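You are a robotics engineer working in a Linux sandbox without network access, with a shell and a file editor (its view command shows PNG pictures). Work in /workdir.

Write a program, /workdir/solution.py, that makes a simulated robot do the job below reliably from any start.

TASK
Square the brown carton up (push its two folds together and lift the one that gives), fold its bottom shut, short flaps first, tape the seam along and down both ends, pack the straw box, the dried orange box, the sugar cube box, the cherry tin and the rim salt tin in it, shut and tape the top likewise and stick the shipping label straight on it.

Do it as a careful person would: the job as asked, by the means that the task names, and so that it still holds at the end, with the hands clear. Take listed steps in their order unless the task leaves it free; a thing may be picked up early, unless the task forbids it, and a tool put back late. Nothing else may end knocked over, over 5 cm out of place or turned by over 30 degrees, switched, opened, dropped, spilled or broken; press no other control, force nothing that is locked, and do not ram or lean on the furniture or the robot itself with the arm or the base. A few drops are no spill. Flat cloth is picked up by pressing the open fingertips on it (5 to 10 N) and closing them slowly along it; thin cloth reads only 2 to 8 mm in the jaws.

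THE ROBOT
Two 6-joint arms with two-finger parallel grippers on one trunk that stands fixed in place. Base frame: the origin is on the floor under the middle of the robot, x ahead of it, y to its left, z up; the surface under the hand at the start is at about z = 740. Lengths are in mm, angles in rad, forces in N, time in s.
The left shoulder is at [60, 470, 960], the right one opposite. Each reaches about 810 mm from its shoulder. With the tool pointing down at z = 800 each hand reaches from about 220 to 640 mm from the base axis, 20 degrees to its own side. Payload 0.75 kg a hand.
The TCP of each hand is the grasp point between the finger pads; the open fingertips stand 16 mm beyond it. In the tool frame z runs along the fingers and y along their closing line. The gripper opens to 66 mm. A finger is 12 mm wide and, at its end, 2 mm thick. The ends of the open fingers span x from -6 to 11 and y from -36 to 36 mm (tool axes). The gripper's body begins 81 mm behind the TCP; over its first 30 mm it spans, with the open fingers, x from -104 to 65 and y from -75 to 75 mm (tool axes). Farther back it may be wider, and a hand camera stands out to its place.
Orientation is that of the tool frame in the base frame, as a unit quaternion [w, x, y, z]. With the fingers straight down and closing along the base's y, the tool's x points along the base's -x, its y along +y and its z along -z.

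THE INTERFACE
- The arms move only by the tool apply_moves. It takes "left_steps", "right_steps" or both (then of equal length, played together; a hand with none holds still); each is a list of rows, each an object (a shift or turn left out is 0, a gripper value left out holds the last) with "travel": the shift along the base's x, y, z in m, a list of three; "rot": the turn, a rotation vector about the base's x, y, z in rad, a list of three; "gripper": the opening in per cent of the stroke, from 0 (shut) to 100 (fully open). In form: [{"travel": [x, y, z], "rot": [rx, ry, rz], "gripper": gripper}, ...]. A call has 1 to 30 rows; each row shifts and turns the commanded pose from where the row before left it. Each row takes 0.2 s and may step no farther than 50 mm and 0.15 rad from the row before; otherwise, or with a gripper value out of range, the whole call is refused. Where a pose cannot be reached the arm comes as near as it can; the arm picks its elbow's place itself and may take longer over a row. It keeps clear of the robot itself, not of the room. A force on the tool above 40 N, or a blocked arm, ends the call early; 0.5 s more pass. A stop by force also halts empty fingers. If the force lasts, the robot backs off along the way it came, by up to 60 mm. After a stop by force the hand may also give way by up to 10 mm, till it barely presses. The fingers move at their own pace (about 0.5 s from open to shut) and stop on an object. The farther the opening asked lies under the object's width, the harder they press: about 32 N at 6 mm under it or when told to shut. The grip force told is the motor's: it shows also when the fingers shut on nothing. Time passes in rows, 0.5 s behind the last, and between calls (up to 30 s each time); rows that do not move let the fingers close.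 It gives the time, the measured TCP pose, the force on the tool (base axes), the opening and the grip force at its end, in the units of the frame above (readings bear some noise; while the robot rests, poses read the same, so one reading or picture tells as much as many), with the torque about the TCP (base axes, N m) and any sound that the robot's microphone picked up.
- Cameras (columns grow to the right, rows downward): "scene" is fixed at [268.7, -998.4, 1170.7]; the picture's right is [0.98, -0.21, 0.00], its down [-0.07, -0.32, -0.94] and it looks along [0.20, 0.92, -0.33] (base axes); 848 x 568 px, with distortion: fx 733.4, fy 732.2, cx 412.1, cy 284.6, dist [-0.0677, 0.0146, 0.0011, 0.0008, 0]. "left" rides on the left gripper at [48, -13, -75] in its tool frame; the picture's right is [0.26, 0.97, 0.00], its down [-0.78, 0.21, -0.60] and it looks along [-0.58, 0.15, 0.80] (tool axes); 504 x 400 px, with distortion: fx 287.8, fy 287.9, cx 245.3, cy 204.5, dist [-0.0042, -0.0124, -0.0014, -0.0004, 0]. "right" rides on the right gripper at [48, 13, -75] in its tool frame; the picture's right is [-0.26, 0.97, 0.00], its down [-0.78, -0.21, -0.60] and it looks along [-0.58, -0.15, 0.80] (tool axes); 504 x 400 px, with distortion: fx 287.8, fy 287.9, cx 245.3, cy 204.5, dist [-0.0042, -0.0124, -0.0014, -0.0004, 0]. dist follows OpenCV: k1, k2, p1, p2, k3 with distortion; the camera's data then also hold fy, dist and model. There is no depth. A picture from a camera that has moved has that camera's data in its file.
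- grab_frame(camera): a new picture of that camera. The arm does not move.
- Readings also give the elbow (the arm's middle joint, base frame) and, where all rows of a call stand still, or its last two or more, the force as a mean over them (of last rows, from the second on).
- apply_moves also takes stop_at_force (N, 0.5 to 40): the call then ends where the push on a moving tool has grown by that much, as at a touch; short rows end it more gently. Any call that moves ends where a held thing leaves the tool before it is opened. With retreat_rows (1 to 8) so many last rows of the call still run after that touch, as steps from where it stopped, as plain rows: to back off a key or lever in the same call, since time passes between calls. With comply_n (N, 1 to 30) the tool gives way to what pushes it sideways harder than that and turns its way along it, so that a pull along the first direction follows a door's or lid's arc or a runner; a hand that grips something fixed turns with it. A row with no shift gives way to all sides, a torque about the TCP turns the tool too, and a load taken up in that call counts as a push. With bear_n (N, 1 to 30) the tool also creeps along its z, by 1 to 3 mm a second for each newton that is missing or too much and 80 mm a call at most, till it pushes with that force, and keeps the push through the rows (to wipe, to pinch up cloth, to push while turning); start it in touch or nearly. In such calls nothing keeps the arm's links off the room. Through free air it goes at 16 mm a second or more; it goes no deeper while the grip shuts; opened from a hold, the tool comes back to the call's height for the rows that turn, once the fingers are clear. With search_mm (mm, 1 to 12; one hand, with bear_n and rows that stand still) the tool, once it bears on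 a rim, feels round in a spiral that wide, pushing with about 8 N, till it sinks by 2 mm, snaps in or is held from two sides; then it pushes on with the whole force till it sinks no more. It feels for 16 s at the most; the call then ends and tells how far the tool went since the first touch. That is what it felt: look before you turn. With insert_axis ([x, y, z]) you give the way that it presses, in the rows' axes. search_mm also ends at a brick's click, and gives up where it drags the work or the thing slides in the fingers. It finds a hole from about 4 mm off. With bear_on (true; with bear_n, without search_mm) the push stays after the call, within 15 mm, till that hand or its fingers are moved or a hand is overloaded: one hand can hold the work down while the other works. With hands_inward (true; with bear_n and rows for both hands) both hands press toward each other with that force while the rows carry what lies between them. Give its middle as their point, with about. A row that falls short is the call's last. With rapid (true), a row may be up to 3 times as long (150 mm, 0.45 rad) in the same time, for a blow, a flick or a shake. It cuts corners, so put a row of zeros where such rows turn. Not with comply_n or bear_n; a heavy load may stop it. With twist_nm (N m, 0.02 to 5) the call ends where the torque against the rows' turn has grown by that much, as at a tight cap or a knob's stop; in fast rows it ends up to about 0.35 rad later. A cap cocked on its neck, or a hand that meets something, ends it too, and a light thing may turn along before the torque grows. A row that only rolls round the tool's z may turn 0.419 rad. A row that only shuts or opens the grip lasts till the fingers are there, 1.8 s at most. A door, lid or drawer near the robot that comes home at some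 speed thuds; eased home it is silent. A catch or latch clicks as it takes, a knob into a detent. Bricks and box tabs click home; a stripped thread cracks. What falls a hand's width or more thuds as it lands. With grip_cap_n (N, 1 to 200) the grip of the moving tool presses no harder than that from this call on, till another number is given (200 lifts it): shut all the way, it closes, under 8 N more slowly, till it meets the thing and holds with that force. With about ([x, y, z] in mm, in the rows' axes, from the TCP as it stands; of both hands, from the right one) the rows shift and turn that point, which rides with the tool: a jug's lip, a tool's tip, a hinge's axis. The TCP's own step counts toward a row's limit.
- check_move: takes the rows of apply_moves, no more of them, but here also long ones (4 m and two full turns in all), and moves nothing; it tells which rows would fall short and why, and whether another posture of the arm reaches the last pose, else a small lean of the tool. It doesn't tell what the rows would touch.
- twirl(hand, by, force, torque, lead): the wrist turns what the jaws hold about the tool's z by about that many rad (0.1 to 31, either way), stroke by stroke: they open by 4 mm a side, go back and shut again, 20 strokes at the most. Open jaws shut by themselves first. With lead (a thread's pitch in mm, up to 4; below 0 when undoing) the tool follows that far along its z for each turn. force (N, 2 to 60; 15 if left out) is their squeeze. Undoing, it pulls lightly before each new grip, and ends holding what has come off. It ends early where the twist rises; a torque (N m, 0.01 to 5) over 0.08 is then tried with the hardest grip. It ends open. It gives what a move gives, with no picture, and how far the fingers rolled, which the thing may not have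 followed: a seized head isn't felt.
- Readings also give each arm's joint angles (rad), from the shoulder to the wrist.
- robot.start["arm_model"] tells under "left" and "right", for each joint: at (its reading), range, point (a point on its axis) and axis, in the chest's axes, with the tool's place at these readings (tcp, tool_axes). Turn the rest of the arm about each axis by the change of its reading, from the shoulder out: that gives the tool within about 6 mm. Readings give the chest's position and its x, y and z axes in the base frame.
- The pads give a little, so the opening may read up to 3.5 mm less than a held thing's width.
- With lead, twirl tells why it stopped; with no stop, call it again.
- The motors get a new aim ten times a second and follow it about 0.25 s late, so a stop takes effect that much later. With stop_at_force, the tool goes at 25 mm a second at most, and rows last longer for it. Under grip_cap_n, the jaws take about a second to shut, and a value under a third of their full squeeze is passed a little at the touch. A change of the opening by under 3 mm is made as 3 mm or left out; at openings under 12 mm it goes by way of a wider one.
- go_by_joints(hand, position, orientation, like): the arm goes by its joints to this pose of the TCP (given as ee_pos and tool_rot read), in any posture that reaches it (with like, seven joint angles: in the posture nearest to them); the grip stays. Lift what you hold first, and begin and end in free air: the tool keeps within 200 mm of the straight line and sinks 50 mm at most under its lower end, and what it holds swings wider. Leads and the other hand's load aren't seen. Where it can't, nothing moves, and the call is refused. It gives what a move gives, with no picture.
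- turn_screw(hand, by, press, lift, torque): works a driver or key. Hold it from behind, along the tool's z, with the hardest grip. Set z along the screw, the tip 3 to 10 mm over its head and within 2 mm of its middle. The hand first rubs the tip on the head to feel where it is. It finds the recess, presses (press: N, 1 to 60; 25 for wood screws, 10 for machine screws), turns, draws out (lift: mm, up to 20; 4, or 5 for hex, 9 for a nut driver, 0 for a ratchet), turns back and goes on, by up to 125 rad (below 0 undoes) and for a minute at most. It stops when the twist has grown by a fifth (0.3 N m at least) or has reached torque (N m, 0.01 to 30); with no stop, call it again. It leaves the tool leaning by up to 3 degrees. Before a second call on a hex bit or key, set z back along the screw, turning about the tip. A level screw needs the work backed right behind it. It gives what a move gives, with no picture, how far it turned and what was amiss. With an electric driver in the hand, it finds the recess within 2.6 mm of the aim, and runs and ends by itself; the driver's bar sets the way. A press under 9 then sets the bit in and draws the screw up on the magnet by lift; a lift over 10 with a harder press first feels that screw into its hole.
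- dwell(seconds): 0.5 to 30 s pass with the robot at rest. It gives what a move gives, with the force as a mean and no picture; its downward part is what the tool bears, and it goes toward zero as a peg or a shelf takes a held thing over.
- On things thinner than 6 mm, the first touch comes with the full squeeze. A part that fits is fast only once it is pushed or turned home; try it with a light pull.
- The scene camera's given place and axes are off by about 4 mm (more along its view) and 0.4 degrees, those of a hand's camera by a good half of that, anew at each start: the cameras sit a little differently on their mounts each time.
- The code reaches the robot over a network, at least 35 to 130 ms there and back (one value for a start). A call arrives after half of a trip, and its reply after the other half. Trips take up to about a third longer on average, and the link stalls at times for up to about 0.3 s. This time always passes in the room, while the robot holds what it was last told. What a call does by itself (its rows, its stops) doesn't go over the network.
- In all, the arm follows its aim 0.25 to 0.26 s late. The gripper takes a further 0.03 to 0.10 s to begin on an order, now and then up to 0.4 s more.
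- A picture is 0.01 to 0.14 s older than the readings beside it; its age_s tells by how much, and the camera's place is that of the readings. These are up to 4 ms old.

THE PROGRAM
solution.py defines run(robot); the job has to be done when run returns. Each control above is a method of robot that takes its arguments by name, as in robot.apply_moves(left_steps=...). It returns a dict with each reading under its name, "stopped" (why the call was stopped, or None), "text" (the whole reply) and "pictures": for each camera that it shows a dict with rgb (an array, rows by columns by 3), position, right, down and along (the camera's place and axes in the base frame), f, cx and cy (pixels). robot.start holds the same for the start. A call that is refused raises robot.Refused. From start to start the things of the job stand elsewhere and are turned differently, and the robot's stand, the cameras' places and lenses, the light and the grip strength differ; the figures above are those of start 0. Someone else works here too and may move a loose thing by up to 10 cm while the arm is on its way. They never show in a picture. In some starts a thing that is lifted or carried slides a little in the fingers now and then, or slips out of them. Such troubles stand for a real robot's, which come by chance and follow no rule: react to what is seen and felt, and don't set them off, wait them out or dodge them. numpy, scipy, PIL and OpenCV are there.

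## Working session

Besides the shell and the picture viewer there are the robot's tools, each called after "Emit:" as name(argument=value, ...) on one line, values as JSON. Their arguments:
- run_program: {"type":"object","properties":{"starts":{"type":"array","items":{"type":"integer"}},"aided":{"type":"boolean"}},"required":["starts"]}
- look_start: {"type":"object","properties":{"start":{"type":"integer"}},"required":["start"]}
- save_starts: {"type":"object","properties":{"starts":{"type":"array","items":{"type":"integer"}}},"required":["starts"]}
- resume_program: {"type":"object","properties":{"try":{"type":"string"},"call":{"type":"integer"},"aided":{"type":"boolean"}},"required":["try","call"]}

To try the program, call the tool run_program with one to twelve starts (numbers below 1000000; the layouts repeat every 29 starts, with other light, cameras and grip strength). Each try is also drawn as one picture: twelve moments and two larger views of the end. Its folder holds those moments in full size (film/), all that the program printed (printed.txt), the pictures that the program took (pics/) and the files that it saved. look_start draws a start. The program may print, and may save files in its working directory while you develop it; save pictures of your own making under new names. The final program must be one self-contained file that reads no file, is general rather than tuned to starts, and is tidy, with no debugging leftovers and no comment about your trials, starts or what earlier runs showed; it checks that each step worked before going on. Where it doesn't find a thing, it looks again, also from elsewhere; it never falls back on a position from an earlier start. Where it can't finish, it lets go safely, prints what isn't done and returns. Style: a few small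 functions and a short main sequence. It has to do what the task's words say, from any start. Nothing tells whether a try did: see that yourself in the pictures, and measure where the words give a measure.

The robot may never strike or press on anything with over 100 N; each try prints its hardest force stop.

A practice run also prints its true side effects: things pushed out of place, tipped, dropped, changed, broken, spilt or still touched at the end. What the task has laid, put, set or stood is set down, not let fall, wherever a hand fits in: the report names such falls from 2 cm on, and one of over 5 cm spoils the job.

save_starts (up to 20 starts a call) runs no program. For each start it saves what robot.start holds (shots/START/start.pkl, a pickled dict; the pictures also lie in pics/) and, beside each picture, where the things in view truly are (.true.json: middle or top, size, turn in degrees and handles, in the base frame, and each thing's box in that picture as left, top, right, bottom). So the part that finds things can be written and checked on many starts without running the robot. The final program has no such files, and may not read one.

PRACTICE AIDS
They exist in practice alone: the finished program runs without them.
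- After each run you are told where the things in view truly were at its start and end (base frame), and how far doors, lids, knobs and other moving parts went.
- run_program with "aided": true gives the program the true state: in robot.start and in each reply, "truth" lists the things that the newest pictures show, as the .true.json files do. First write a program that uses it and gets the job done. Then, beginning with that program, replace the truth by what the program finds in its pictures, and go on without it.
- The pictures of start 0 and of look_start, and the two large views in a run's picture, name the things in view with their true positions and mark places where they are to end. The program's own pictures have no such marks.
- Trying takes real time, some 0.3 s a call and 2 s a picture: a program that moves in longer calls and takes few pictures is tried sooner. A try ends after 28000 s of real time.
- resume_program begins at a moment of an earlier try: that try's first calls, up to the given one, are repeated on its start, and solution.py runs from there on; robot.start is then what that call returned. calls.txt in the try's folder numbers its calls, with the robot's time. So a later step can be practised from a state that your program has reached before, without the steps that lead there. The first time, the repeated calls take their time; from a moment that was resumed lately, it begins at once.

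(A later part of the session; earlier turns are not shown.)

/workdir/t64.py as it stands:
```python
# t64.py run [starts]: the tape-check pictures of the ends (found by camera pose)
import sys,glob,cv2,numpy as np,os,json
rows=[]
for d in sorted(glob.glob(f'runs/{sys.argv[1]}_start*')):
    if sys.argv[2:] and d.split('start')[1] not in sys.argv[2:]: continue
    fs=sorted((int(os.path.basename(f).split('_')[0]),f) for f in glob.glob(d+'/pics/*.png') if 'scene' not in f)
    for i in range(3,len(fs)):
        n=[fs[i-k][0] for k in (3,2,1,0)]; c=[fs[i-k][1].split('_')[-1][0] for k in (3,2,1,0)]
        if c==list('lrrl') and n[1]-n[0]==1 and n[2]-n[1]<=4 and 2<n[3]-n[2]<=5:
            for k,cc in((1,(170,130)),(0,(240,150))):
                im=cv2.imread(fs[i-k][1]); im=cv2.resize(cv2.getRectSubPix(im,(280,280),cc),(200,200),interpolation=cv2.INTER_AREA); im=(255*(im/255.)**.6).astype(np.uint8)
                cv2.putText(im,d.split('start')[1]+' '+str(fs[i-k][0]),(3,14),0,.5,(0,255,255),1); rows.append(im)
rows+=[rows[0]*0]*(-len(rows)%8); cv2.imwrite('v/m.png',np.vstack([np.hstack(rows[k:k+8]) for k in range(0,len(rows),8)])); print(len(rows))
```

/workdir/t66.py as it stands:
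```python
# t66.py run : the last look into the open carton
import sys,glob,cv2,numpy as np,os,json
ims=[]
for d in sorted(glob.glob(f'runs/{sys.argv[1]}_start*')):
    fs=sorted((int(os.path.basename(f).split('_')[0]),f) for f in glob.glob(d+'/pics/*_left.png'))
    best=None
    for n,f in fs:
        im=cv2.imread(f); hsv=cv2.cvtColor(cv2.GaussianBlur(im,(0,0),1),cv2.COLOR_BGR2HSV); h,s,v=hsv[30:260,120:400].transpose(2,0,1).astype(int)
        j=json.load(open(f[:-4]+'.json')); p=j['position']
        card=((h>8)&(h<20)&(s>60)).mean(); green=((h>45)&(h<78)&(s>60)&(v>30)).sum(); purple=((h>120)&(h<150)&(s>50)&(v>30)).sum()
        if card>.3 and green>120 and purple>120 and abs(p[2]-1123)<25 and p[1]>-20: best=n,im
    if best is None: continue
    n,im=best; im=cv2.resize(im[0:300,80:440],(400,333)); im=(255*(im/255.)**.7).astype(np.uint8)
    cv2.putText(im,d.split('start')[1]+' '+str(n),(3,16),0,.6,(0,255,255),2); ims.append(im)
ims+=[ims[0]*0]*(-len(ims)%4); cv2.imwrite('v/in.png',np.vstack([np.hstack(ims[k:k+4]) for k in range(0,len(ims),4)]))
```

Emit:
run_program(starts=[240,248,249,250,251,252,253,254,255,256,257,258])

```text
start 240: the program ran to its end; ended at 1391 s after 824 calls; force stops 0; side effects: none; picture: runs/120_start240/film.png
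truly, at the start (base frame, mm): brown carton middle [425.0, 85.0, 742.0], turned -90.0 degrees; straw box middle [342.0, 440.0, 753.0], turned 95.0 degrees; brown carton inside top [380.0, 85.0, 828.0], turned -90.0 degrees; dried orange box middle [608.0, 329.0, 757.0], turned -16.0 degrees; sugar cube box middle [386.0, 292.0, 755.0], turned 154.0 degrees; cherry tin middle [297.0, 305.0, 760.0], turned -78.0 degrees; rim salt tin middle [442.0, 484.0, 754.0], turned -139.0 degrees; shipping label middle [515.0, -455.0, 815.0], turned -90.0 degrees; brown carton back bottom flap middle [331.0, -85.0, 752.0], turned to 0.0 degrees (shut 90.0, open 0.0); brown carton back wall middle [425.0, -85.0, 752.0], turned to 178.0 degrees (shut 90.0, open 0.0); brown carton right bottom flap middle [335.0, -120.0, 745.0], turned to -0.0 degrees (shut 90.0, open 0.0); brown carton right wall middle [425.0, -120.0, 745.0], turned to 2.0 degrees (shut 90.0, open 0.0); brown carton front bottom flap middle [331.0, 85.0, 742.0], turned to 0.0 degrees (shut 90.0, open 0.0); brown carton left bottom flap middle [335.0, 120.0, 749.0], turned to 0.0 degrees (shut 90.0, open 0.0); brown carton back top flap middle [519.0, -85.0, 752.0], turned to 0.0 degrees (shut 90.0, open 0.0); brown carton left wall middle [425.0, 120.0, 749.0], turned to 2.0 degrees (shut 90.0, open 0.0)
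truly, at the end (base frame, mm): brown carton middle [362.0, -145.0, 792.0], turned 148.0 degrees; shipping label middle [366.0, -91.0, 845.0], turned 59.0 degrees; grooved post middle [293.0, -715.0, 797.0], turned 0.0 degrees; red tape gun middle [468.0, -310.0, 769.0], turned 6.0 degrees; label feeder middle [541.0, -455.0, 777.0], turned -90.0 degrees; brown carton front top flap middle [384.0, -109.0, 843.0], turned to 90.2 degrees (shut 90.0, open 0.0); pink star pane middle [380.0, -760.0, 799.0], turned -90.0 degrees
truly, parts that move: brown carton back bottom flap turns from 90 (shut) to 0 (open) degrees: 0 at the start, -0.2 to 90.3 on the way, 90 at the end; brown carton back wall turns from 90 (shut) to 0 (open) degrees: 178 at the start, 45 to 178 on the way, 92.2 at the end; brown carton right bottom flap turns from 90 (shut) to 0 (open) degrees: -0 at the start, -0 to 129.1 on the way, 89.7 at the end; brown carton right wall turns from 90 (shut) to 0 (open) degrees: 2 at the start, 2 to 135 on the way, 87.8 at the end; brown carton front bottom flap turns from 90 (shut) to 0 (open) degrees: 0 at the start, -0.2 to 90.3 on the way, 90 at the end; brown carton left bottom flap turns from 90 (shut) to 0 (open) degrees: 0 at the start, 0 to 125.4 on the way, 89.7 at the end; brown carton back top flap turns from 90 (shut) to 0 (open) degrees: 0 at the start, -1.6 to 90.3 on the way, 90 at the end; brown carton left wall turns from 90 (shut) to 0 (open) degrees: 2 at the start, 2 to 135 on the way, 87.8 at the end
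Trying again, as the tape does not cover the seam and both ends.
The carton is packed, taped and labelled.

start 248: the program ran to its end; ended at 1204 s after 703 calls; force stops 0; side effects: none; picture: runs/120_start248/film.png
truly, at the start (base frame, mm): brown carton middle [395.0, 58.0, 742.0], turned -93.0 degrees; straw box middle [354.0, 527.0, 753.0], turned -168.0 degrees; brown carton inside top [351.0, 60.0, 828.0], turned -93.0 degrees; dried orange box middle [498.0, 527.0, 757.0], turned -91.0 degrees; sugar cube box middle [434.0, 272.0, 755.0], turned -102.0 degrees; cherry tin middle [314.0, 348.0, 760.0], turned 148.0 degrees; rim salt tin middle [511.0, 336.0, 754.0], turned 175.0 degrees; shipping label middle [390.0, -481.0, 815.0], turned -124.0 degrees; brown carton front bottom flap middle [302.0, 63.0, 742.0], turned to 0.0 degrees (shut 90.0, open 0.0); brown carton left bottom flap middle [308.0, 98.0, 749.0], turned to 0.0 degrees (shut 90.0, open 0.0); brown carton back bottom flap middle [292.0, -107.0, 752.0], turned to 0.0 degrees (shut 90.0, open 0.0); brown carton left wall middle [397.0, 93.0, 749.0], turned to 2.0 degrees (shut 90.0, open 0.0); brown carton back wall middle [385.0, -112.0, 752.0], turned to 178.0 degrees (shut 90.0, open 0.0); brown carton right bottom flap middle [294.0, -142.0, 745.0], turned to -0.0 degrees (shut 90.0, open 0.0); brown carton front top flap middle [489.0, 52.0, 742.0], turned to 0.0 degrees (shut 90.0, open 0.0); brown carton left top flap middle [487.0, 87.0, 749.0], turned to 0.0 degrees (shut 90.0, open 0.0)
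truly, at the end (base frame, mm): brown carton middle [364.0, -147.0, 792.0], turned 148.0 degrees; shipping label middle [365.0, -95.0, 845.0], turned 57.0 degrees; label feeder middle [411.0, -496.0, 777.0], turned -124.0 degrees; red tape gun middle [471.0, -312.0, 769.0], turned 2.0 degrees; grooved post middle [243.0, -715.0, 797.0], turned 0.0 degrees; brown carton front top flap middle [387.0, -110.0, 843.0], turned to 90.2 degrees (shut 90.0, open 0.0); pink star pane middle [330.0, -760.0, 799.0], turned -90.0 degrees; mirror pane middle [375.0, -760.0, 799.0], turned -90.0 degrees
truly, parts that move: brown carton front bottom flap turns from 90 (shut) to 0 (open) degrees: 0 at the start, 0 to 90.3 on the way, 90 at the end; brown carton left bottom flap turns from 90 (shut) to 0 (open) degrees: 0 at the start, 0 to 124.3 on the way, 89.7 at the end; brown carton back bottom flap turns from 90 (shut) to 0 (open) degrees: 0 at the start, 0 to 90.3 on the way, 90 at the end; brown carton left wall turns from 90 (shut) to 0 (open) degrees: 2 at the start, 2 to 135 on the way, 87.8 at the end; brown carton back wall turns from 90 (shut) to 0 (open) degrees: 178 at the start, 45 to 178 on the way, 92.2 at the end; brown carton right bottom flap turns from 90 (shut) to 0 (open) degrees: -0 at the start, -0 to 129.5 on the way, 89.7 at the end; brown carton front top flap turns from 90 (shut) to 0 (open) degrees: 0 at the start, -0.4 to 90.3 on the way, 90.2 at the end; brown carton left top flap turns from 90 (shut) to 0 (open) degrees: 0 at the start, -1.4 to 129.9 on the way, 89.9 at the end
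Trying again, as the straw box seems to have been moved.
The carton is packed, taped and labelled.

start 249: the program ran to its end; ended at 1332 s after 766 calls; force stops 0; side effects: none; picture: runs/120_start249/film.png
truly, at the start (base frame, mm): brown carton middle [448.0, 111.0, 742.0], turned -108.0 degrees; straw box middle [476.0, 555.0, 753.0], turned -27.0 degrees; brown carton inside top [405.0, 125.0, 828.0], turned -108.0 degrees; dried orange box middle [336.0, 322.0, 757.0], turned -80.0 degrees; sugar cube box middle [629.0, 339.0, 755.0], turned 85.0 degrees; cherry tin middle [355.0, 502.0, 760.0], turned -154.0 degrees; rim salt tin middle [518.0, 297.0, 754.0], turned -115.0 degrees; shipping label middle [478.0, -448.0, 815.0], turned -82.0 degrees; brown carton back bottom flap middle [307.0, -22.0, 752.0], turned to 0.0 degrees (shut 90.0, open 0.0); brown carton back wall middle [396.0, -51.0, 752.0], turned to 178.0 degrees (shut 90.0, open 0.0); brown carton right bottom flap middle [300.0, -57.0, 745.0], turned to -0.0 degrees (shut 90.0, open 0.0); brown carton back top flap middle [486.0, -79.0, 752.0], turned to 0.0 degrees (shut 90.0, open 0.0); brown carton front bottom flap middle [359.0, 140.0, 742.0], turned to 0.0 degrees (shut 90.0, open 0.0); brown carton left bottom flap middle [373.0, 172.0, 749.0], turned to 0.0 degrees (shut 90.0, open 0.0); brown carton left wall middle [459.0, 145.0, 749.0], turned to 2.0 degrees (shut 90.0, open 0.0); brown carton front top flap middle [537.0, 83.0, 742.0], turned to 0.0 degrees (shut 90.0, open 0.0)
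truly, at the end (base frame, mm): brown carton middle [352.0, -80.0, 792.0], turned 154.0 degrees; shipping label middle [352.0, -25.0, 845.0], turned 64.0 degrees; grooved post middle [293.0, -665.0, 797.0], turned 0.0 degrees; label feeder middle [504.0, -445.0, 777.0], turned -82.0 degrees; pink star pane middle [380.0, -710.0, 799.0], turned -90.0 degrees; mirror pane middle [425.0, -710.0, 799.0], turned -90.0 degrees; grooved post middle [295.0, -753.0, 797.0], turned -90.0 degrees; blue star pane middle [470.0, -710.0, 799.0], turned -90.0 degrees
truly, parts that move: brown carton back bottom flap turns from 90 (shut) to 0 (open) degrees: 0 at the start, -0.1 to 90.3 on the way, 90 at the end; brown carton back wall turns from 90 (shut) to 0 (open) degrees: 178 at the start, 45 to 178 on the way, 92.2 at the end; brown carton right bottom flap turns from 90 (shut) to 0 (open) degrees: -0 at the start, -0 to 129.7 on the way, 89.7 at the end; brown carton back top flap turns from 90 (shut) to 0 (open) degrees: 0 at the start, -3.6 to 90.3 on the way, 89.9 at the end; brown carton front bottom flap turns from 90 (shut) to 0 (open) degrees: 0 at the start, -0.4 to 90.3 on the way, 90 at the end; brown carton left bottom flap turns from 90 (shut) to 0 (open) degrees: 0 at the start, 0 to 127.4 on the way, 89.7 at the end; brown carton left wall turns from 90 (shut) to 0 (open) degrees: 2 at the start, 2 to 135 on the way, 87.8 at the end; brown carton front top flap turns from 90 (shut) to 0 (open) degrees: 0 at the start, -0.2 to 90.3 on the way, 90.1 at the end
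Trying again, as the rim salt tin seems to have been moved.
The carton is packed, taped and labelled.

start 250: the program ran to its end; ended at 1150 s after 702 calls; force stops 0; side effects: none; picture: runs/120_start250/film.png
truly, at the start (base frame, mm): brown carton middle [475.0, 35.0, 742.0], turned -90.0 degrees; straw box middle [315.0, 312.0, 753.0], turned -88.0 degrees; brown carton inside top [430.0, 35.0, 828.0], turned -90.0 degrees; dried orange box middle [634.0, 414.0, 757.0], turned 46.0 degrees; sugar cube box middle [645.0, 194.0, 755.0], turned 172.0 degrees; cherry tin middle [525.0, 387.0, 760.0], turned 39.0 degrees; rim salt tin middle [553.0, 275.0, 754.0], turned -145.0 degrees; shipping label middle [565.0, -505.0, 815.0], turned -90.0 degrees; brown carton back bottom flap middle [381.0, -135.0, 752.0], turned to 0.0 degrees (shut 90.0, open 0.0); brown carton back wall middle [475.0, -135.0, 752.0], turned to 178.0 degrees (shut 90.0, open 0.0); brown carton front bottom flap middle [381.0, 35.0, 742.0], turned to 0.0 degrees (shut 90.0, open 0.0); brown carton left bottom flap middle [385.0, 70.0, 749.0], turned to 0.0 degrees (shut 90.0, open 0.0); brown carton left wall middle [475.0, 70.0, 749.0], turned to 2.0 degrees (shut 90.0, open 0.0); brown carton back top flap middle [569.0, -135.0, 752.0], turned to 0.0 degrees (shut 90.0, open 0.0); brown carton front top flap middle [569.0, 35.0, 742.0], turned to 0.0 degrees (shut 90.0, open 0.0); brown carton left top flap middle [565.0, 70.0, 749.0], turned to 0.0 degrees (shut 90.0, open 0.0)
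truly, at the end (base frame, mm): brown carton middle [372.0, -151.0, 792.0], turned 148.0 degrees; shipping label middle [373.0, -99.0, 845.0], turned 57.0 degrees; red tape gun middle [522.0, -375.0, 769.0], turned -5.0 degrees; brown carton front top flap middle [395.0, -114.0, 843.0], turned to 90.1 degrees (shut 90.0, open 0.0); label feeder middle [591.0, -505.0, 777.0], turned -90.0 degrees; grooved post middle [343.0, -765.0, 797.0], turned 0.0 degrees
truly, parts that move: brown carton back bottom flap turns from 90 (shut) to 0 (open) degrees: 0 at the start, 0 to 90.3 on the way, 90 at the end; brown carton back wall turns from 90 (shut) to 0 (open) degrees: 178 at the start, 45 to 178 on the way, 92.2 at the end; brown carton front bottom flap turns from 90 (shut) to 0 (open) degrees: 0 at the start, -0.6 to 90.3 on the way, 90 at the end; brown carton left bottom flap turns from 90 (shut) to 0 (open) degrees: 0 at the start, 0 to 127.4 on the way, 89.7 at the end; brown carton left wall turns from 90 (shut) to 0 (open) degrees: 2 at the start, 2 to 135 on the way, 87.8 at the end; brown carton back top flap turns from 90 (shut) to 0 (open) degrees: 0 at the start, 0 to 90.3 on the way, 90 at the end; brown carton front top flap turns from 90 (shut) to 0 (open) degrees: 0 at the start, -1.1 to 90.3 on the way, 90.1 at the end; brown carton left top flap turns from 90 (shut) to 0 (open) degrees: 0 at the start, -1.8 to 128.7 on the way, 89.9 at the end
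The carton is packed, taped and labelled.

start 251: the program ran to its end; ended at 1291 s after 770 calls; force stops 0; side effects: none; picture: runs/120_start251/film.png
truly, at the start (base frame, mm): brown carton middle [375.0, -15.0, 742.0], turned -90.0 degrees; straw box middle [330.0, 192.0, 753.0], turned -117.0 degrees; brown carton inside top [330.0, -15.0, 828.0], turned -90.0 degrees; dried orange box middle [557.0, 307.0, 757.0], turned -117.0 degrees; sugar cube box middle [553.0, -103.0, 755.0], turned -68.0 degrees; cherry tin middle [418.0, 332.0, 760.0], turned 9.0 degrees; rim salt tin middle [458.0, 171.0, 754.0], turned -150.0 degrees; shipping label middle [465.0, -555.0, 815.0], turned -90.0 degrees; brown carton left bottom flap middle [285.0, 20.0, 749.0], turned to 0.0 degrees (shut 90.0, open 0.0); brown carton left wall middle [375.0, 20.0, 749.0], turned to 2.0 degrees (shut 90.0, open 0.0); brown carton front bottom flap middle [281.0, -15.0, 742.0], turned to 0.0 degrees (shut 90.0, open 0.0); brown carton back bottom flap middle [281.0, -185.0, 752.0], turned to 0.0 degrees (shut 90.0, open 0.0); brown carton left top flap middle [465.0, 20.0, 749.0], turned to 0.0 degrees (shut 90.0, open 0.0); brown carton back wall middle [375.0, -185.0, 752.0], turned to 178.0 degrees (shut 90.0, open 0.0); brown carton front top flap middle [469.0, -15.0, 742.0], turned to 0.0 degrees (shut 90.0, open 0.0); brown carton back top flap middle [469.0, -185.0, 752.0], turned to 0.0 degrees (shut 90.0, open 0.0)
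truly, at the end (base frame, mm): brown carton middle [361.0, -143.0, 792.0], turned 147.0 degrees; shipping label middle [347.0, -80.0, 846.0], turned 56.0 degrees; red tape gun middle [411.0, -398.0, 769.0], turned 20.0 degrees; label feeder middle [491.0, -555.0, 777.0], turned -90.0 degrees; brown carton front top flap middle [385.0, -107.0, 843.0], turned to 90.2 degrees (shut 90.0, open 0.0)
truly, parts that move: brown carton left bottom flap turns from 90 (shut) to 0 (open) degrees: 0 at the start, 0 to 127.9 on the way, 89.7 at the end; brown carton left wall turns from 90 (shut) to 0 (open) degrees: 2 at the start, 2 to 135 on the way, 87.7 at the end; brown carton front bottom flap turns from 90 (shut) to 0 (open) degrees: 0 at the start, -1.5 to 90.3 on the way, 90 at the end; brown carton back bottom flap turns from 90 (shut) to 0 (open) degrees: 0 at the start, -1.5 to 90.3 on the way, 90 at the end; brown carton left top flap turns from 90 (shut) to 0 (open) degrees: 0 at the start, 0 to 129.2 on the way, 89.9 at the end; brown carton back wall turns from 90 (shut) to 0 (open) degrees: 178 at the start, 45 to 178 on the way, 92.3 at the end; brown carton front top flap turns from 90 (shut) to 0 (open) degrees: 0 at the start, 0 to 90.3 on the way, 90.2 at the end; brown carton back top flap turns from 90 (shut) to 0 (open) degrees: 0 at the start, 0 to 90.4 on the way, 89.9 at the end
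Trying again, as the rim salt tin seems to have been moved.
The carton is packed, taped and labelled.

start 252: the program ran to its end; ended at 1206 s after 736 calls; force stops 0; side effects: none; picture: runs/120_start252/film.png
truly, at the start (base frame, mm): brown carton middle [475.0, 35.0, 742.0], turned -90.0 degrees; straw box middle [332.0, 392.0, 753.0], turned -63.0 degrees; brown carton inside top [430.0, 35.0, 828.0], turned -90.0 degrees; dried orange box middle [469.0, 246.0, 757.0], turned -124.0 degrees; sugar cube box middle [604.0, 300.0, 755.0], turned -103.0 degrees; cherry tin middle [592.0, 426.0, 760.0], turned 17.0 degrees; rim salt tin middle [630.0, 192.0, 754.0], turned 78.0 degrees; shipping label middle [565.0, -505.0, 815.0], turned -90.0 degrees; brown carton back bottom flap middle [381.0, -135.0, 752.0], turned to 0.0 degrees (shut 90.0, open 0.0); brown carton right bottom flap middle [385.0, -170.0, 745.0], turned to -0.0 degrees (shut 90.0, open 0.0); brown carton back wall middle [475.0, -135.0, 752.0], turned to 178.0 degrees (shut 90.0, open 0.0); brown carton front bottom flap middle [381.0, 35.0, 742.0], turned to 0.0 degrees (shut 90.0, open 0.0); brown carton left bottom flap middle [385.0, 70.0, 749.0], turned to 0.0 degrees (shut 90.0, open 0.0); brown carton right wall middle [475.0, -170.0, 745.0], turned to 2.0 degrees (shut 90.0, open 0.0); brown carton left wall middle [475.0, 70.0, 749.0], turned to 2.0 degrees (shut 90.0, open 0.0); brown carton back top flap middle [569.0, -135.0, 752.0], turned to 0.0 degrees (shut 90.0, open 0.0)
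truly, at the end (base frame, mm): brown carton middle [372.0, -144.0, 792.0], turned 148.0 degrees; shipping label middle [373.0, -92.0, 845.0], turned 58.0 degrees; red tape gun middle [520.0, -372.0, 769.0], turned -5.0 degrees; brown carton front top flap middle [395.0, -108.0, 843.0], turned to 90.2 degrees (shut 90.0, open 0.0); grooved post middle [343.0, -765.0, 797.0], turned 0.0 degrees; label feeder middle [591.0, -505.0, 777.0], turned -90.0 degrees
truly, parts that move: brown carton back bottom flap turns from 90 (shut) to 0 (open) degrees: 0 at the start, -0.8 to 90.3 on the way, 90 at the end; brown carton right bottom flap turns from 90 (shut) to 0 (open) degrees: -0 at the start, -0 to 130.3 on the way, 89.7 at the end; brown carton back wall turns from 90 (shut) to 0 (open) degrees: 178 at the start, 45 to 178 on the way, 92.3 at the end; brown carton front bottom flap turns from 90 (shut) to 0 (open) degrees: 0 at the start, -0.9 to 90.3 on the way, 90 at the end; brown carton left bottom flap turns from 90 (shut) to 0 (open) degrees: 0 at the start, 0 to 122.8 on the way, 89.7 at the end; brown carton right wall turns from 90 (shut) to 0 (open) degrees: 2 at the start, 2 to 135 on the way, 87.7 at the end; brown carton left wall turns from 90 (shut) to 0 (open) degrees: 2 at the start, 2 to 135 on the way, 87.7 at the end; brown carton back top flap turns from 90 (shut) to 0 (open) degrees: 0 at the start, -0.5 to 90.3 on the way, 89.9 at the end
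Trying again, as the sugar cube box seems to have been moved.
The carton is packed, taped and labelled.

start 253: the program ran to its end; ended at 1137 s after 680 calls; force stops 0; side effects: none; picture: runs/120_start253/film.png
truly, at the start (base frame, mm): brown carton middle [404.0, 54.0, 742.0], turned -90.0 degrees; straw box middle [319.0, 462.0, 753.0], turned -79.0 degrees; brown carton inside top [360.0, 53.0, 828.0], turned -90.0 degrees; dried orange box middle [388.0, 313.0, 757.0], turned -78.0 degrees; sugar cube box middle [501.0, 246.0, 755.0], turned -27.0 degrees; cherry tin middle [443.0, 514.0, 760.0], turned 111.0 degrees; rim salt tin middle [536.0, 415.0, 754.0], turned 68.0 degrees; shipping label middle [502.0, -482.0, 815.0], turned -116.0 degrees; brown carton back bottom flap middle [311.0, -116.0, 752.0], turned to 0.0 degrees (shut 90.0, open 0.0); brown carton back wall middle [404.0, -116.0, 752.0], turned to 178.0 degrees (shut 90.0, open 0.0); brown carton right bottom flap middle [315.0, -152.0, 745.0], turned to -0.0 degrees (shut 90.0, open 0.0); brown carton right wall middle [404.0, -152.0, 745.0], turned to 2.0 degrees (shut 90.0, open 0.0); brown carton front bottom flap middle [310.0, 53.0, 742.0], turned to 0.0 degrees (shut 90.0, open 0.0); brown carton left bottom flap middle [314.0, 89.0, 749.0], turned to 0.0 degrees (shut 90.0, open 0.0); brown carton left wall middle [404.0, 89.0, 749.0], turned to 2.0 degrees (shut 90.0, open 0.0); brown carton back top flap middle [498.0, -116.0, 752.0], turned to 0.0 degrees (shut 90.0, open 0.0)
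truly, at the end (base frame, mm): brown carton middle [387.0, -135.0, 792.0], turned 155.0 degrees; shipping label middle [384.0, -82.0, 845.0], turned 64.0 degrees; label feeder middle [526.0, -493.0, 777.0], turned -116.0 degrees; grooved post middle [293.0, -715.0, 797.0], turned 0.0 degrees; red tape gun middle [520.0, -290.0, 769.0], turned -12.0 degrees; brown carton front top flap middle [406.0, -96.0, 843.0], turned to 90.1 degrees (shut 90.0, open 0.0); pink star pane middle [380.0, -760.0, 799.0], turned -90.0 degrees
truly, parts that move: brown carton back bottom flap turns from 90 (shut) to 0 (open) degrees: 0 at the start, -1.5 to 90.3 on the way, 90 at the end; brown carton back wall turns from 90 (shut) to 0 (open) degrees: 178 at the start, 45 to 178 on the way, 92.3 at the end; brown carton right bottom flap turns from 90 (shut) to 0 (open) degrees: -0 at the start, -0 to 127.6 on the way, 89.7 at the end; brown carton right wall turns from 90 (shut) to 0 (open) degrees: 2 at the start, 2 to 135 on the way, 87.7 at the end; brown carton front bottom flap turns from 90 (shut) to 0 (open) degrees: 0 at the start, -1.5 to 90.3 on the way, 90 at the end; brown carton left bottom flap turns from 90 (shut) to 0 (open) degrees: 0 at the start, 0 to 127 on the way, 89.7 at the end; brown carton left wall turns from 90 (shut) to 0 (open) degrees: 2 at the start, 2 to 135 on the way, 87.7 at the end; brown carton back top flap turns from 90 (shut) to 0 (open) degrees: 0 at the start, -0.4 to 90.3 on the way, 89.9 at the end
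Trying again, as the dried orange box seems to have been moved.
The carton is packed, taped and labelled.

start 254: the program ran to its end; ended at 1219 s after 724 calls; force stops 0; side effects: none; picture: runs/120_start254/film.png
truly, at the start (base frame, mm): brown carton middle [384.0, 65.0, 742.0], turned -91.0 degrees; straw box middle [290.0, 330.0, 753.0], turned 101.0 degrees; brown carton inside top [339.0, 66.0, 828.0], turned -91.0 degrees; dried orange box middle [400.0, 283.0, 757.0], turned -82.0 degrees; sugar cube box middle [592.0, 18.0, 755.0], turned 6.0 degrees; cherry tin middle [463.0, 395.0, 760.0], turned -110.0 degrees; rim salt tin middle [341.0, 496.0, 754.0], turned -61.0 degrees; shipping label middle [553.0, -491.0, 815.0], turned -85.0 degrees; grooved post middle [293.0, -715.0, 797.0], turned 0.0 degrees; pink star pane middle [380.0, -760.0, 799.0], turned -90.0 degrees; mirror pane middle [425.0, -760.0, 799.0], turned -90.0 degrees; blue star pane middle [470.0, -760.0, 799.0], turned -90.0 degrees; grooved post middle [295.0, -803.0, 797.0], turned -90.0 degrees; pane holder middle [425.0, -760.0, 756.0], turned -90.0 degrees; label feeder middle [579.0, -489.0, 777.0], turned -85.0 degrees; brown carton left wall middle [385.0, 100.0, 749.0], turned to 2.0 degrees (shut 90.0, open 0.0)
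truly, at the end (base frame, mm): brown carton middle [375.0, -155.0, 792.0], turned 151.0 degrees; shipping label middle [375.0, -100.0, 845.0], turned 61.0 degrees; grooved post middle [293.0, -715.0, 797.0], turned 0.0 degrees; red tape gun middle [477.0, -301.0, 769.0], turned 4.0 degrees; brown carton front top flap middle [396.0, -117.0, 843.0], turned to 90.2 degrees (shut 90.0, open 0.0); label feeder middle [579.0, -489.0, 777.0], turned -85.0 degrees; pink star pane middle [380.0, -760.0, 799.0], turned -90.0 degrees
truly, parts that move: brown carton left wall turns from 90 (shut) to 0 (open) degrees: 2 at the start, 2 to 135 on the way, 87.7 at the end; brown carton left bottom flap turns from 90 (shut) to 0 (open) degrees: 0 at the start, 0 to 128 on the way, 89.7 at the end; brown carton left top flap turns from 90 (shut) to 0 (open) degrees: 0 at the start, 0 to 130.4 on the way, 89.9 at the end; brown carton front bottom flap turns from 90 (shut) to 0 (open) degrees: 0 at the start, -0.3 to 90.3 on the way, 90 at the end; brown carton front top flap turns from 90 (shut) to 0 (open) degrees: 0 at the start, -0.1 to 90.3 on the way, 90.2 at the end; brown carton back wall turns from 90 (shut) to 0 (open) degrees: 178 at the start, 45 to 178 on the way, 92.3 at the end; brown carton right wall turns from 90 (shut) to 0 (open) degrees: 2 at the start, 2 to 135 on the way, 87.7 at the end; brown carton back bottom flap turns from 90 (shut) to 0 (open) degrees: 0 at the start, 0 to 90.3 on the way, 90 at the end
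Trying again, as the cherry tin seems to have been moved.
The carton is packed, taped and labelled.

start 255: the program ran to its end; ended at 1182 s after 686 calls; force stops 0; side effects: none; picture: runs/120_start255/film.png
truly, at the start (base frame, mm): brown carton middle [419.0, 48.0, 742.0], turned -80.0 degrees; straw box middle [474.0, 445.0, 753.0], turned -177.0 degrees; brown carton inside top [375.0, 41.0, 828.0], turned -80.0 degrees; dried orange box middle [308.0, 374.0, 757.0], turned -112.0 degrees; sugar cube box middle [508.0, 307.0, 755.0], turned -135.0 degrees; cherry tin middle [602.0, 396.0, 760.0], turned 83.0 degrees; rim salt tin middle [401.0, 307.0, 754.0], turned 169.0 degrees; shipping label middle [407.0, -463.0, 815.0], turned -108.0 degrees; brown carton front bottom flap middle [327.0, 32.0, 742.0], turned to 0.0 degrees (shut 90.0, open 0.0); brown carton left bottom flap middle [325.0, 68.0, 749.0], turned to 0.0 degrees (shut 90.0, open 0.0); brown carton left wall middle [413.0, 83.0, 749.0], turned to 2.0 degrees (shut 90.0, open 0.0); brown carton back bottom flap middle [355.0, -135.0, 752.0], turned to 0.0 degrees (shut 90.0, open 0.0); brown carton back wall middle [448.0, -119.0, 752.0], turned to 178.0 degrees (shut 90.0, open 0.0); brown carton right bottom flap middle [365.0, -169.0, 745.0], turned to -0.0 degrees (shut 90.0, open 0.0); brown carton front top flap middle [512.0, 64.0, 742.0], turned to 0.0 degrees (shut 90.0, open 0.0); brown carton left top flap middle [502.0, 98.0, 749.0], turned to 0.0 degrees (shut 90.0, open 0.0)
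truly, at the end (base frame, mm): brown carton middle [373.0, -154.0, 792.0], turned 154.0 degrees; shipping label middle [371.0, -100.0, 845.0], turned 65.0 degrees; label feeder middle [432.0, -471.0, 777.0], turned -108.0 degrees; grooved post middle [293.0, -715.0, 797.0], turned 0.0 degrees; brown carton front top flap middle [392.0, -115.0, 843.0], turned to 90.2 degrees (shut 90.0, open 0.0); red tape gun middle [507.0, -309.0, 769.0], turned -7.0 degrees; pink star pane middle [380.0, -760.0, 799.0], turned -90.0 degrees
truly, parts that move: brown carton front bottom flap turns from 90 (shut) to 0 (open) degrees: 0 at the start, -0.2 to 90.3 on the way, 90 at the end; brown carton left bottom flap turns from 90 (shut) to 0 (open) degrees: 0 at the start, 0 to 128.2 on the way, 89.7 at the end; brown carton left wall turns from 90 (shut) to 0 (open) degrees: 2 at the start, 2 to 135 on the way, 87.8 at the end; brown carton back bottom flap turns from 90 (shut) to 0 (open) degrees: 0 at the start, -0.1 to 90.3 on the way, 90 at the end; brown carton back wall turns from 90 (shut) to 0 (open) degrees: 178 at the start, 45 to 178 on the way, 92.2 at the end; brown carton right bottom flap turns from 90 (shut) to 0 (open) degrees: -0 at the start, -0 to 129.1 on the way, 89.7 at the end; brown carton front top flap turns from 90 (shut) to 0 (open) degrees: 0 at the start, -1.2 to 90.3 on the way, 90.2 at the end; brown carton left top flap turns from 90 (shut) to 0 (open) degrees: 0 at the start, -1.6 to 130.4 on the way, 89.9 at the end
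The carton is packed, taped and labelled.

start 256: the program ran to its end; ended at 1162 s after 687 calls; force stops 0; side effects: none; picture: runs/120_start256/film.png
truly, at the start (base frame, mm): brown carton middle [393.0, 115.0, 742.0], turned -87.0 degrees; straw box middle [299.0, 346.0, 753.0], turned 110.0 degrees; brown carton inside top [349.0, 113.0, 828.0], turned -87.0 degrees; dried orange box middle [446.0, 407.0, 757.0], turned 95.0 degrees; sugar cube box middle [438.0, 298.0, 755.0], turned 8.0 degrees; cherry tin middle [335.0, 516.0, 760.0], turned 77.0 degrees; rim salt tin middle [480.0, 502.0, 754.0], turned -155.0 degrees; shipping label middle [411.0, -461.0, 815.0], turned -61.0 degrees; brown carton back bottom flap middle [307.0, -59.0, 752.0], turned to 0.0 degrees (shut 90.0, open 0.0); brown carton front bottom flap middle [299.0, 110.0, 742.0], turned to 0.0 degrees (shut 90.0, open 0.0); brown carton left bottom flap middle [302.0, 146.0, 749.0], turned to 0.0 degrees (shut 90.0, open 0.0); brown carton back wall middle [401.0, -55.0, 752.0], turned to 178.0 degrees (shut 90.0, open 0.0); brown carton left wall middle [392.0, 150.0, 749.0], turned to 2.0 degrees (shut 90.0, open 0.0); brown carton back top flap middle [494.0, -51.0, 752.0], turned to 0.0 degrees (shut 90.0, open 0.0); brown carton front top flap middle [487.0, 119.0, 742.0], turned to 0.0 degrees (shut 90.0, open 0.0); brown carton left top flap middle [481.0, 154.0, 749.0], turned to 0.0 degrees (shut 90.0, open 0.0)
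truly, at the end (base frame, mm): brown carton middle [379.0, -122.0, 792.0], turned 157.0 degrees; shipping label middle [389.0, -75.0, 845.0], turned 66.0 degrees; label feeder middle [434.0, -449.0, 777.0], turned -61.0 degrees; grooved post middle [293.0, -665.0, 797.0], turned 0.0 degrees; pink star pane middle [380.0, -710.0, 799.0], turned -90.0 degrees; red tape gun middle [436.0, -251.0, 769.0], turned 8.0 degrees; mirror pane middle [425.0, -710.0, 799.0], turned -90.0 degrees; grooved post middle [295.0, -753.0, 797.0], turned -90.0 degrees; blue star pane middle [470.0, -710.0, 799.0], turned -90.0 degrees; light bar middle [212.0, -715.0, 748.0], turned -90.0 degrees
truly, parts that move: brown carton back bottom flap turns from 90 (shut) to 0 (open) degrees: 0 at the start, -1.2 to 90.3 on the way, 90 at the end; brown carton front bottom flap turns from 90 (shut) to 0 (open) degrees: 0 at the start, -1.3 to 90.3 on the way, 90 at the end; brown carton left bottom flap turns from 90 (shut) to 0 (open) degrees: 0 at the start, 0 to 127.8 on the way, 89.7 at the end; brown carton back wall turns from 90 (shut) to 0 (open) degrees: 178 at the start, 45 to 178 on the way, 92.2 at the end; brown carton left wall turns from 90 (shut) to 0 (open) degrees: 2 at the start, 2 to 135 on the way, 87.8 at the end; brown carton back top flap turns from 90 (shut) to 0 (open) degrees: 0 at the start, -1.2 to 90.3 on the way, 90 at the end; brown carton front top flap turns from 90 (shut) to 0 (open) degrees: 0 at the start, -0.9 to 90.3 on the way, 90.2 at the end; brown carton left top flap turns from 90 (shut) to 0 (open) degrees: 0 at the start, -1.7 to 128.6 on the way, 89.9 at the end
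Trying again, as the dried orange box seems to have been moved.
Trying again, as the dried orange box seems to have been moved.
Trying again, as the dried orange box seems to have been moved.
The carton is packed, taped and labelled.

start 257: the program ran to its end; ended at 1269 s after 745 calls; force stops 0; side effects: none; picture: runs/120_start257/film.png
truly, at the start (base frame, mm): brown carton middle [413.0, 125.0, 742.0], turned -75.0 degrees; straw box middle [312.0, 435.0, 753.0], turned -122.0 degrees; brown carton inside top [370.0, 113.0, 828.0], turned -75.0 degrees; dried orange box middle [461.0, 357.0, 757.0], turned -136.0 degrees; sugar cube box middle [615.0, 323.0, 755.0], turned -10.0 degrees; cherry tin middle [451.0, 519.0, 760.0], turned -59.0 degrees; rim salt tin middle [593.0, 458.0, 754.0], turned 82.0 degrees; shipping label middle [557.0, -450.0, 815.0], turned -81.0 degrees; brown carton back bottom flap middle [366.0, -63.0, 752.0], turned to 0.0 degrees (shut 90.0, open 0.0); brown carton front bottom flap middle [322.0, 101.0, 742.0], turned to 0.0 degrees (shut 90.0, open 0.0); brown carton left bottom flap middle [317.0, 136.0, 749.0], turned to 0.0 degrees (shut 90.0, open 0.0); brown carton back wall middle [456.0, -39.0, 752.0], turned to 178.0 degrees (shut 90.0, open 0.0); brown carton left wall middle [404.0, 159.0, 749.0], turned to 2.0 degrees (shut 90.0, open 0.0); brown carton back top flap middle [547.0, -15.0, 752.0], turned to 0.0 degrees (shut 90.0, open 0.0); brown carton left top flap middle [491.0, 182.0, 749.0], turned to 0.0 degrees (shut 90.0, open 0.0); brown carton front top flap middle [504.0, 149.0, 742.0], turned to 0.0 degrees (shut 90.0, open 0.0)
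truly, at the end (base frame, mm): brown carton middle [375.0, -96.0, 792.0], turned 150.0 degrees; shipping label middle [379.0, -42.0, 845.0], turned 59.0 degrees; grooved post middle [293.0, -665.0, 797.0], turned 0.0 degrees; pink star pane middle [380.0, -710.0, 799.0], turned -90.0 degrees; mirror pane middle [425.0, -710.0, 799.0], turned -90.0 degrees; label feeder middle [583.0, -446.0, 777.0], turned -81.0 degrees; grooved post middle [295.0, -753.0, 797.0], turned -90.0 degrees; blue star pane middle [470.0, -710.0, 799.0], turned -90.0 degrees
truly, parts that move: brown carton back bottom flap turns from 90 (shut) to 0 (open) degrees: 0 at the start, 0 to 90.3 on the way, 90 at the end; brown carton front bottom flap turns from 90 (shut) to 0 (open) degrees: 0 at the start, -0.6 to 90.3 on the way, 90 at the end; brown carton left bottom flap turns from 90 (shut) to 0 (open) degrees: 0 at the start, 0 to 127.2 on the way, 89.7 at the end; brown carton back wall turns from 90 (shut) to 0 (open) degrees: 178 at the start, 45 to 178 on the way, 92.3 at the end; brown carton left wall turns from 90 (shut) to 0 (open) degrees: 2 at the start, 2 to 135 on the way, 87.7 at the end; brown carton back top flap turns from 90 (shut) to 0 (open) degrees: 0 at the start, -0.2 to 90.3 on the way, 89.9 at the end; brown carton left top flap turns from 90 (shut) to 0 (open) degrees: 0 at the start, -1.5 to 129.7 on the way, 89.9 at the end; brown carton front top flap turns from 90 (shut) to 0 (open) degrees: 0 at the start, -0.3 to 90.3 on the way, 90.2 at the end
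Trying again, as the carton's folds did not give.
Trying again, as the carton's folds did not give.
The carton is packed, taped and labelled.

start 258: the program ran to its end; ended at 1112 s after 668 calls; force stops 0; side effects: none; picture: runs/120_start258/film.png
truly, at the start (base frame, mm): brown carton middle [405.0, 15.0, 742.0], turned -104.0 degrees; straw box middle [358.0, 253.0, 753.0], turned 58.0 degrees; brown carton inside top [361.0, 26.0, 828.0], turned -104.0 degrees; dried orange box middle [547.0, 423.0, 757.0], turned 72.0 degrees; sugar cube box middle [471.0, 248.0, 755.0], turned 136.0 degrees; cherry tin middle [355.0, 371.0, 760.0], turned 2.0 degrees; rim salt tin middle [643.0, 206.0, 754.0], turned 165.0 degrees; shipping label middle [538.0, -546.0, 815.0], turned -57.0 degrees; brown carton left bottom flap middle [326.0, 71.0, 749.0], turned to 0.0 degrees (shut 90.0, open 0.0); brown carton left wall middle [413.0, 49.0, 749.0], turned to 2.0 degrees (shut 90.0, open 0.0); brown carton front bottom flap middle [314.0, 38.0, 742.0], turned to 0.0 degrees (shut 90.0, open 0.0); brown carton back bottom flap middle [272.0, -127.0, 752.0], turned to 0.0 degrees (shut 90.0, open 0.0); brown carton back wall middle [363.0, -150.0, 752.0], turned to 178.0 degrees (shut 90.0, open 0.0); brown carton right bottom flap middle [267.0, -162.0, 745.0], turned to -0.0 degrees (shut 90.0, open 0.0); brown carton left top flap middle [500.0, 27.0, 749.0], turned to 0.0 degrees (shut 90.0, open 0.0); brown carton back top flap middle [454.0, -173.0, 752.0], turned to 0.0 degrees (shut 90.0, open 0.0)
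truly, at the end (base frame, mm): brown carton middle [371.0, -149.0, 792.0], turned 148.0 degrees; shipping label middle [372.0, -93.0, 845.0], turned 59.0 degrees; red tape gun middle [510.0, -336.0, 769.0], turned -3.0 degrees; brown carton front top flap middle [393.0, -113.0, 843.0], turned to 90.2 degrees (shut 90.0, open 0.0); label feeder middle [560.0, -532.0, 777.0], turned -57.0 degrees; grooved post middle [293.0, -765.0, 797.0], turned 0.0 degrees
truly, parts that move: brown carton left bottom flap turns from 90 (shut) to 0 (open) degrees: 0 at the start, 0 to 126.7 on the way, 89.7 at the end; brown carton left wall turns from 90 (shut) to 0 (open) degrees: 2 at the start, 2 to 135 on the way, 87.8 at the end; brown carton front bottom flap turns from 90 (shut) to 0 (open) degrees: 0 at the start, -0.4 to 90.3 on the way, 90 at the end; brown carton back bottom flap turns from 90 (shut) to 0 (open) degrees: 0 at the start, 0 to 90.3 on the way, 90 at the end; brown carton back wall turns from 90 (shut) to 0 (open) degrees: 178 at the start, 45 to 178 on the way, 92.2 at the end; brown carton right bottom flap turns from 90 (shut) to 0 (open) degrees: -0 at the start, -0 to 127.4 on the way, 89.7 at the end; brown carton left top flap turns from 90 (shut) to 0 (open) degrees: 0 at the start, -1.5 to 129.5 on the way, 89.9 at the end; brown carton back top flap turns from 90 (shut) to 0 (open) degrees: 0 at the start, 0 to 90.3 on the way, 89.9 at the end
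The carton is packed, taped and labelled.
```

```bash
cd /workdir; sed -i 's/if card>.3 and green>120/if n>350 and card>.3 and green>40/' t66.py; python3 t65.py 120; python3 t66.py 120; python3 t64.py 120
```

```text
24
56
```

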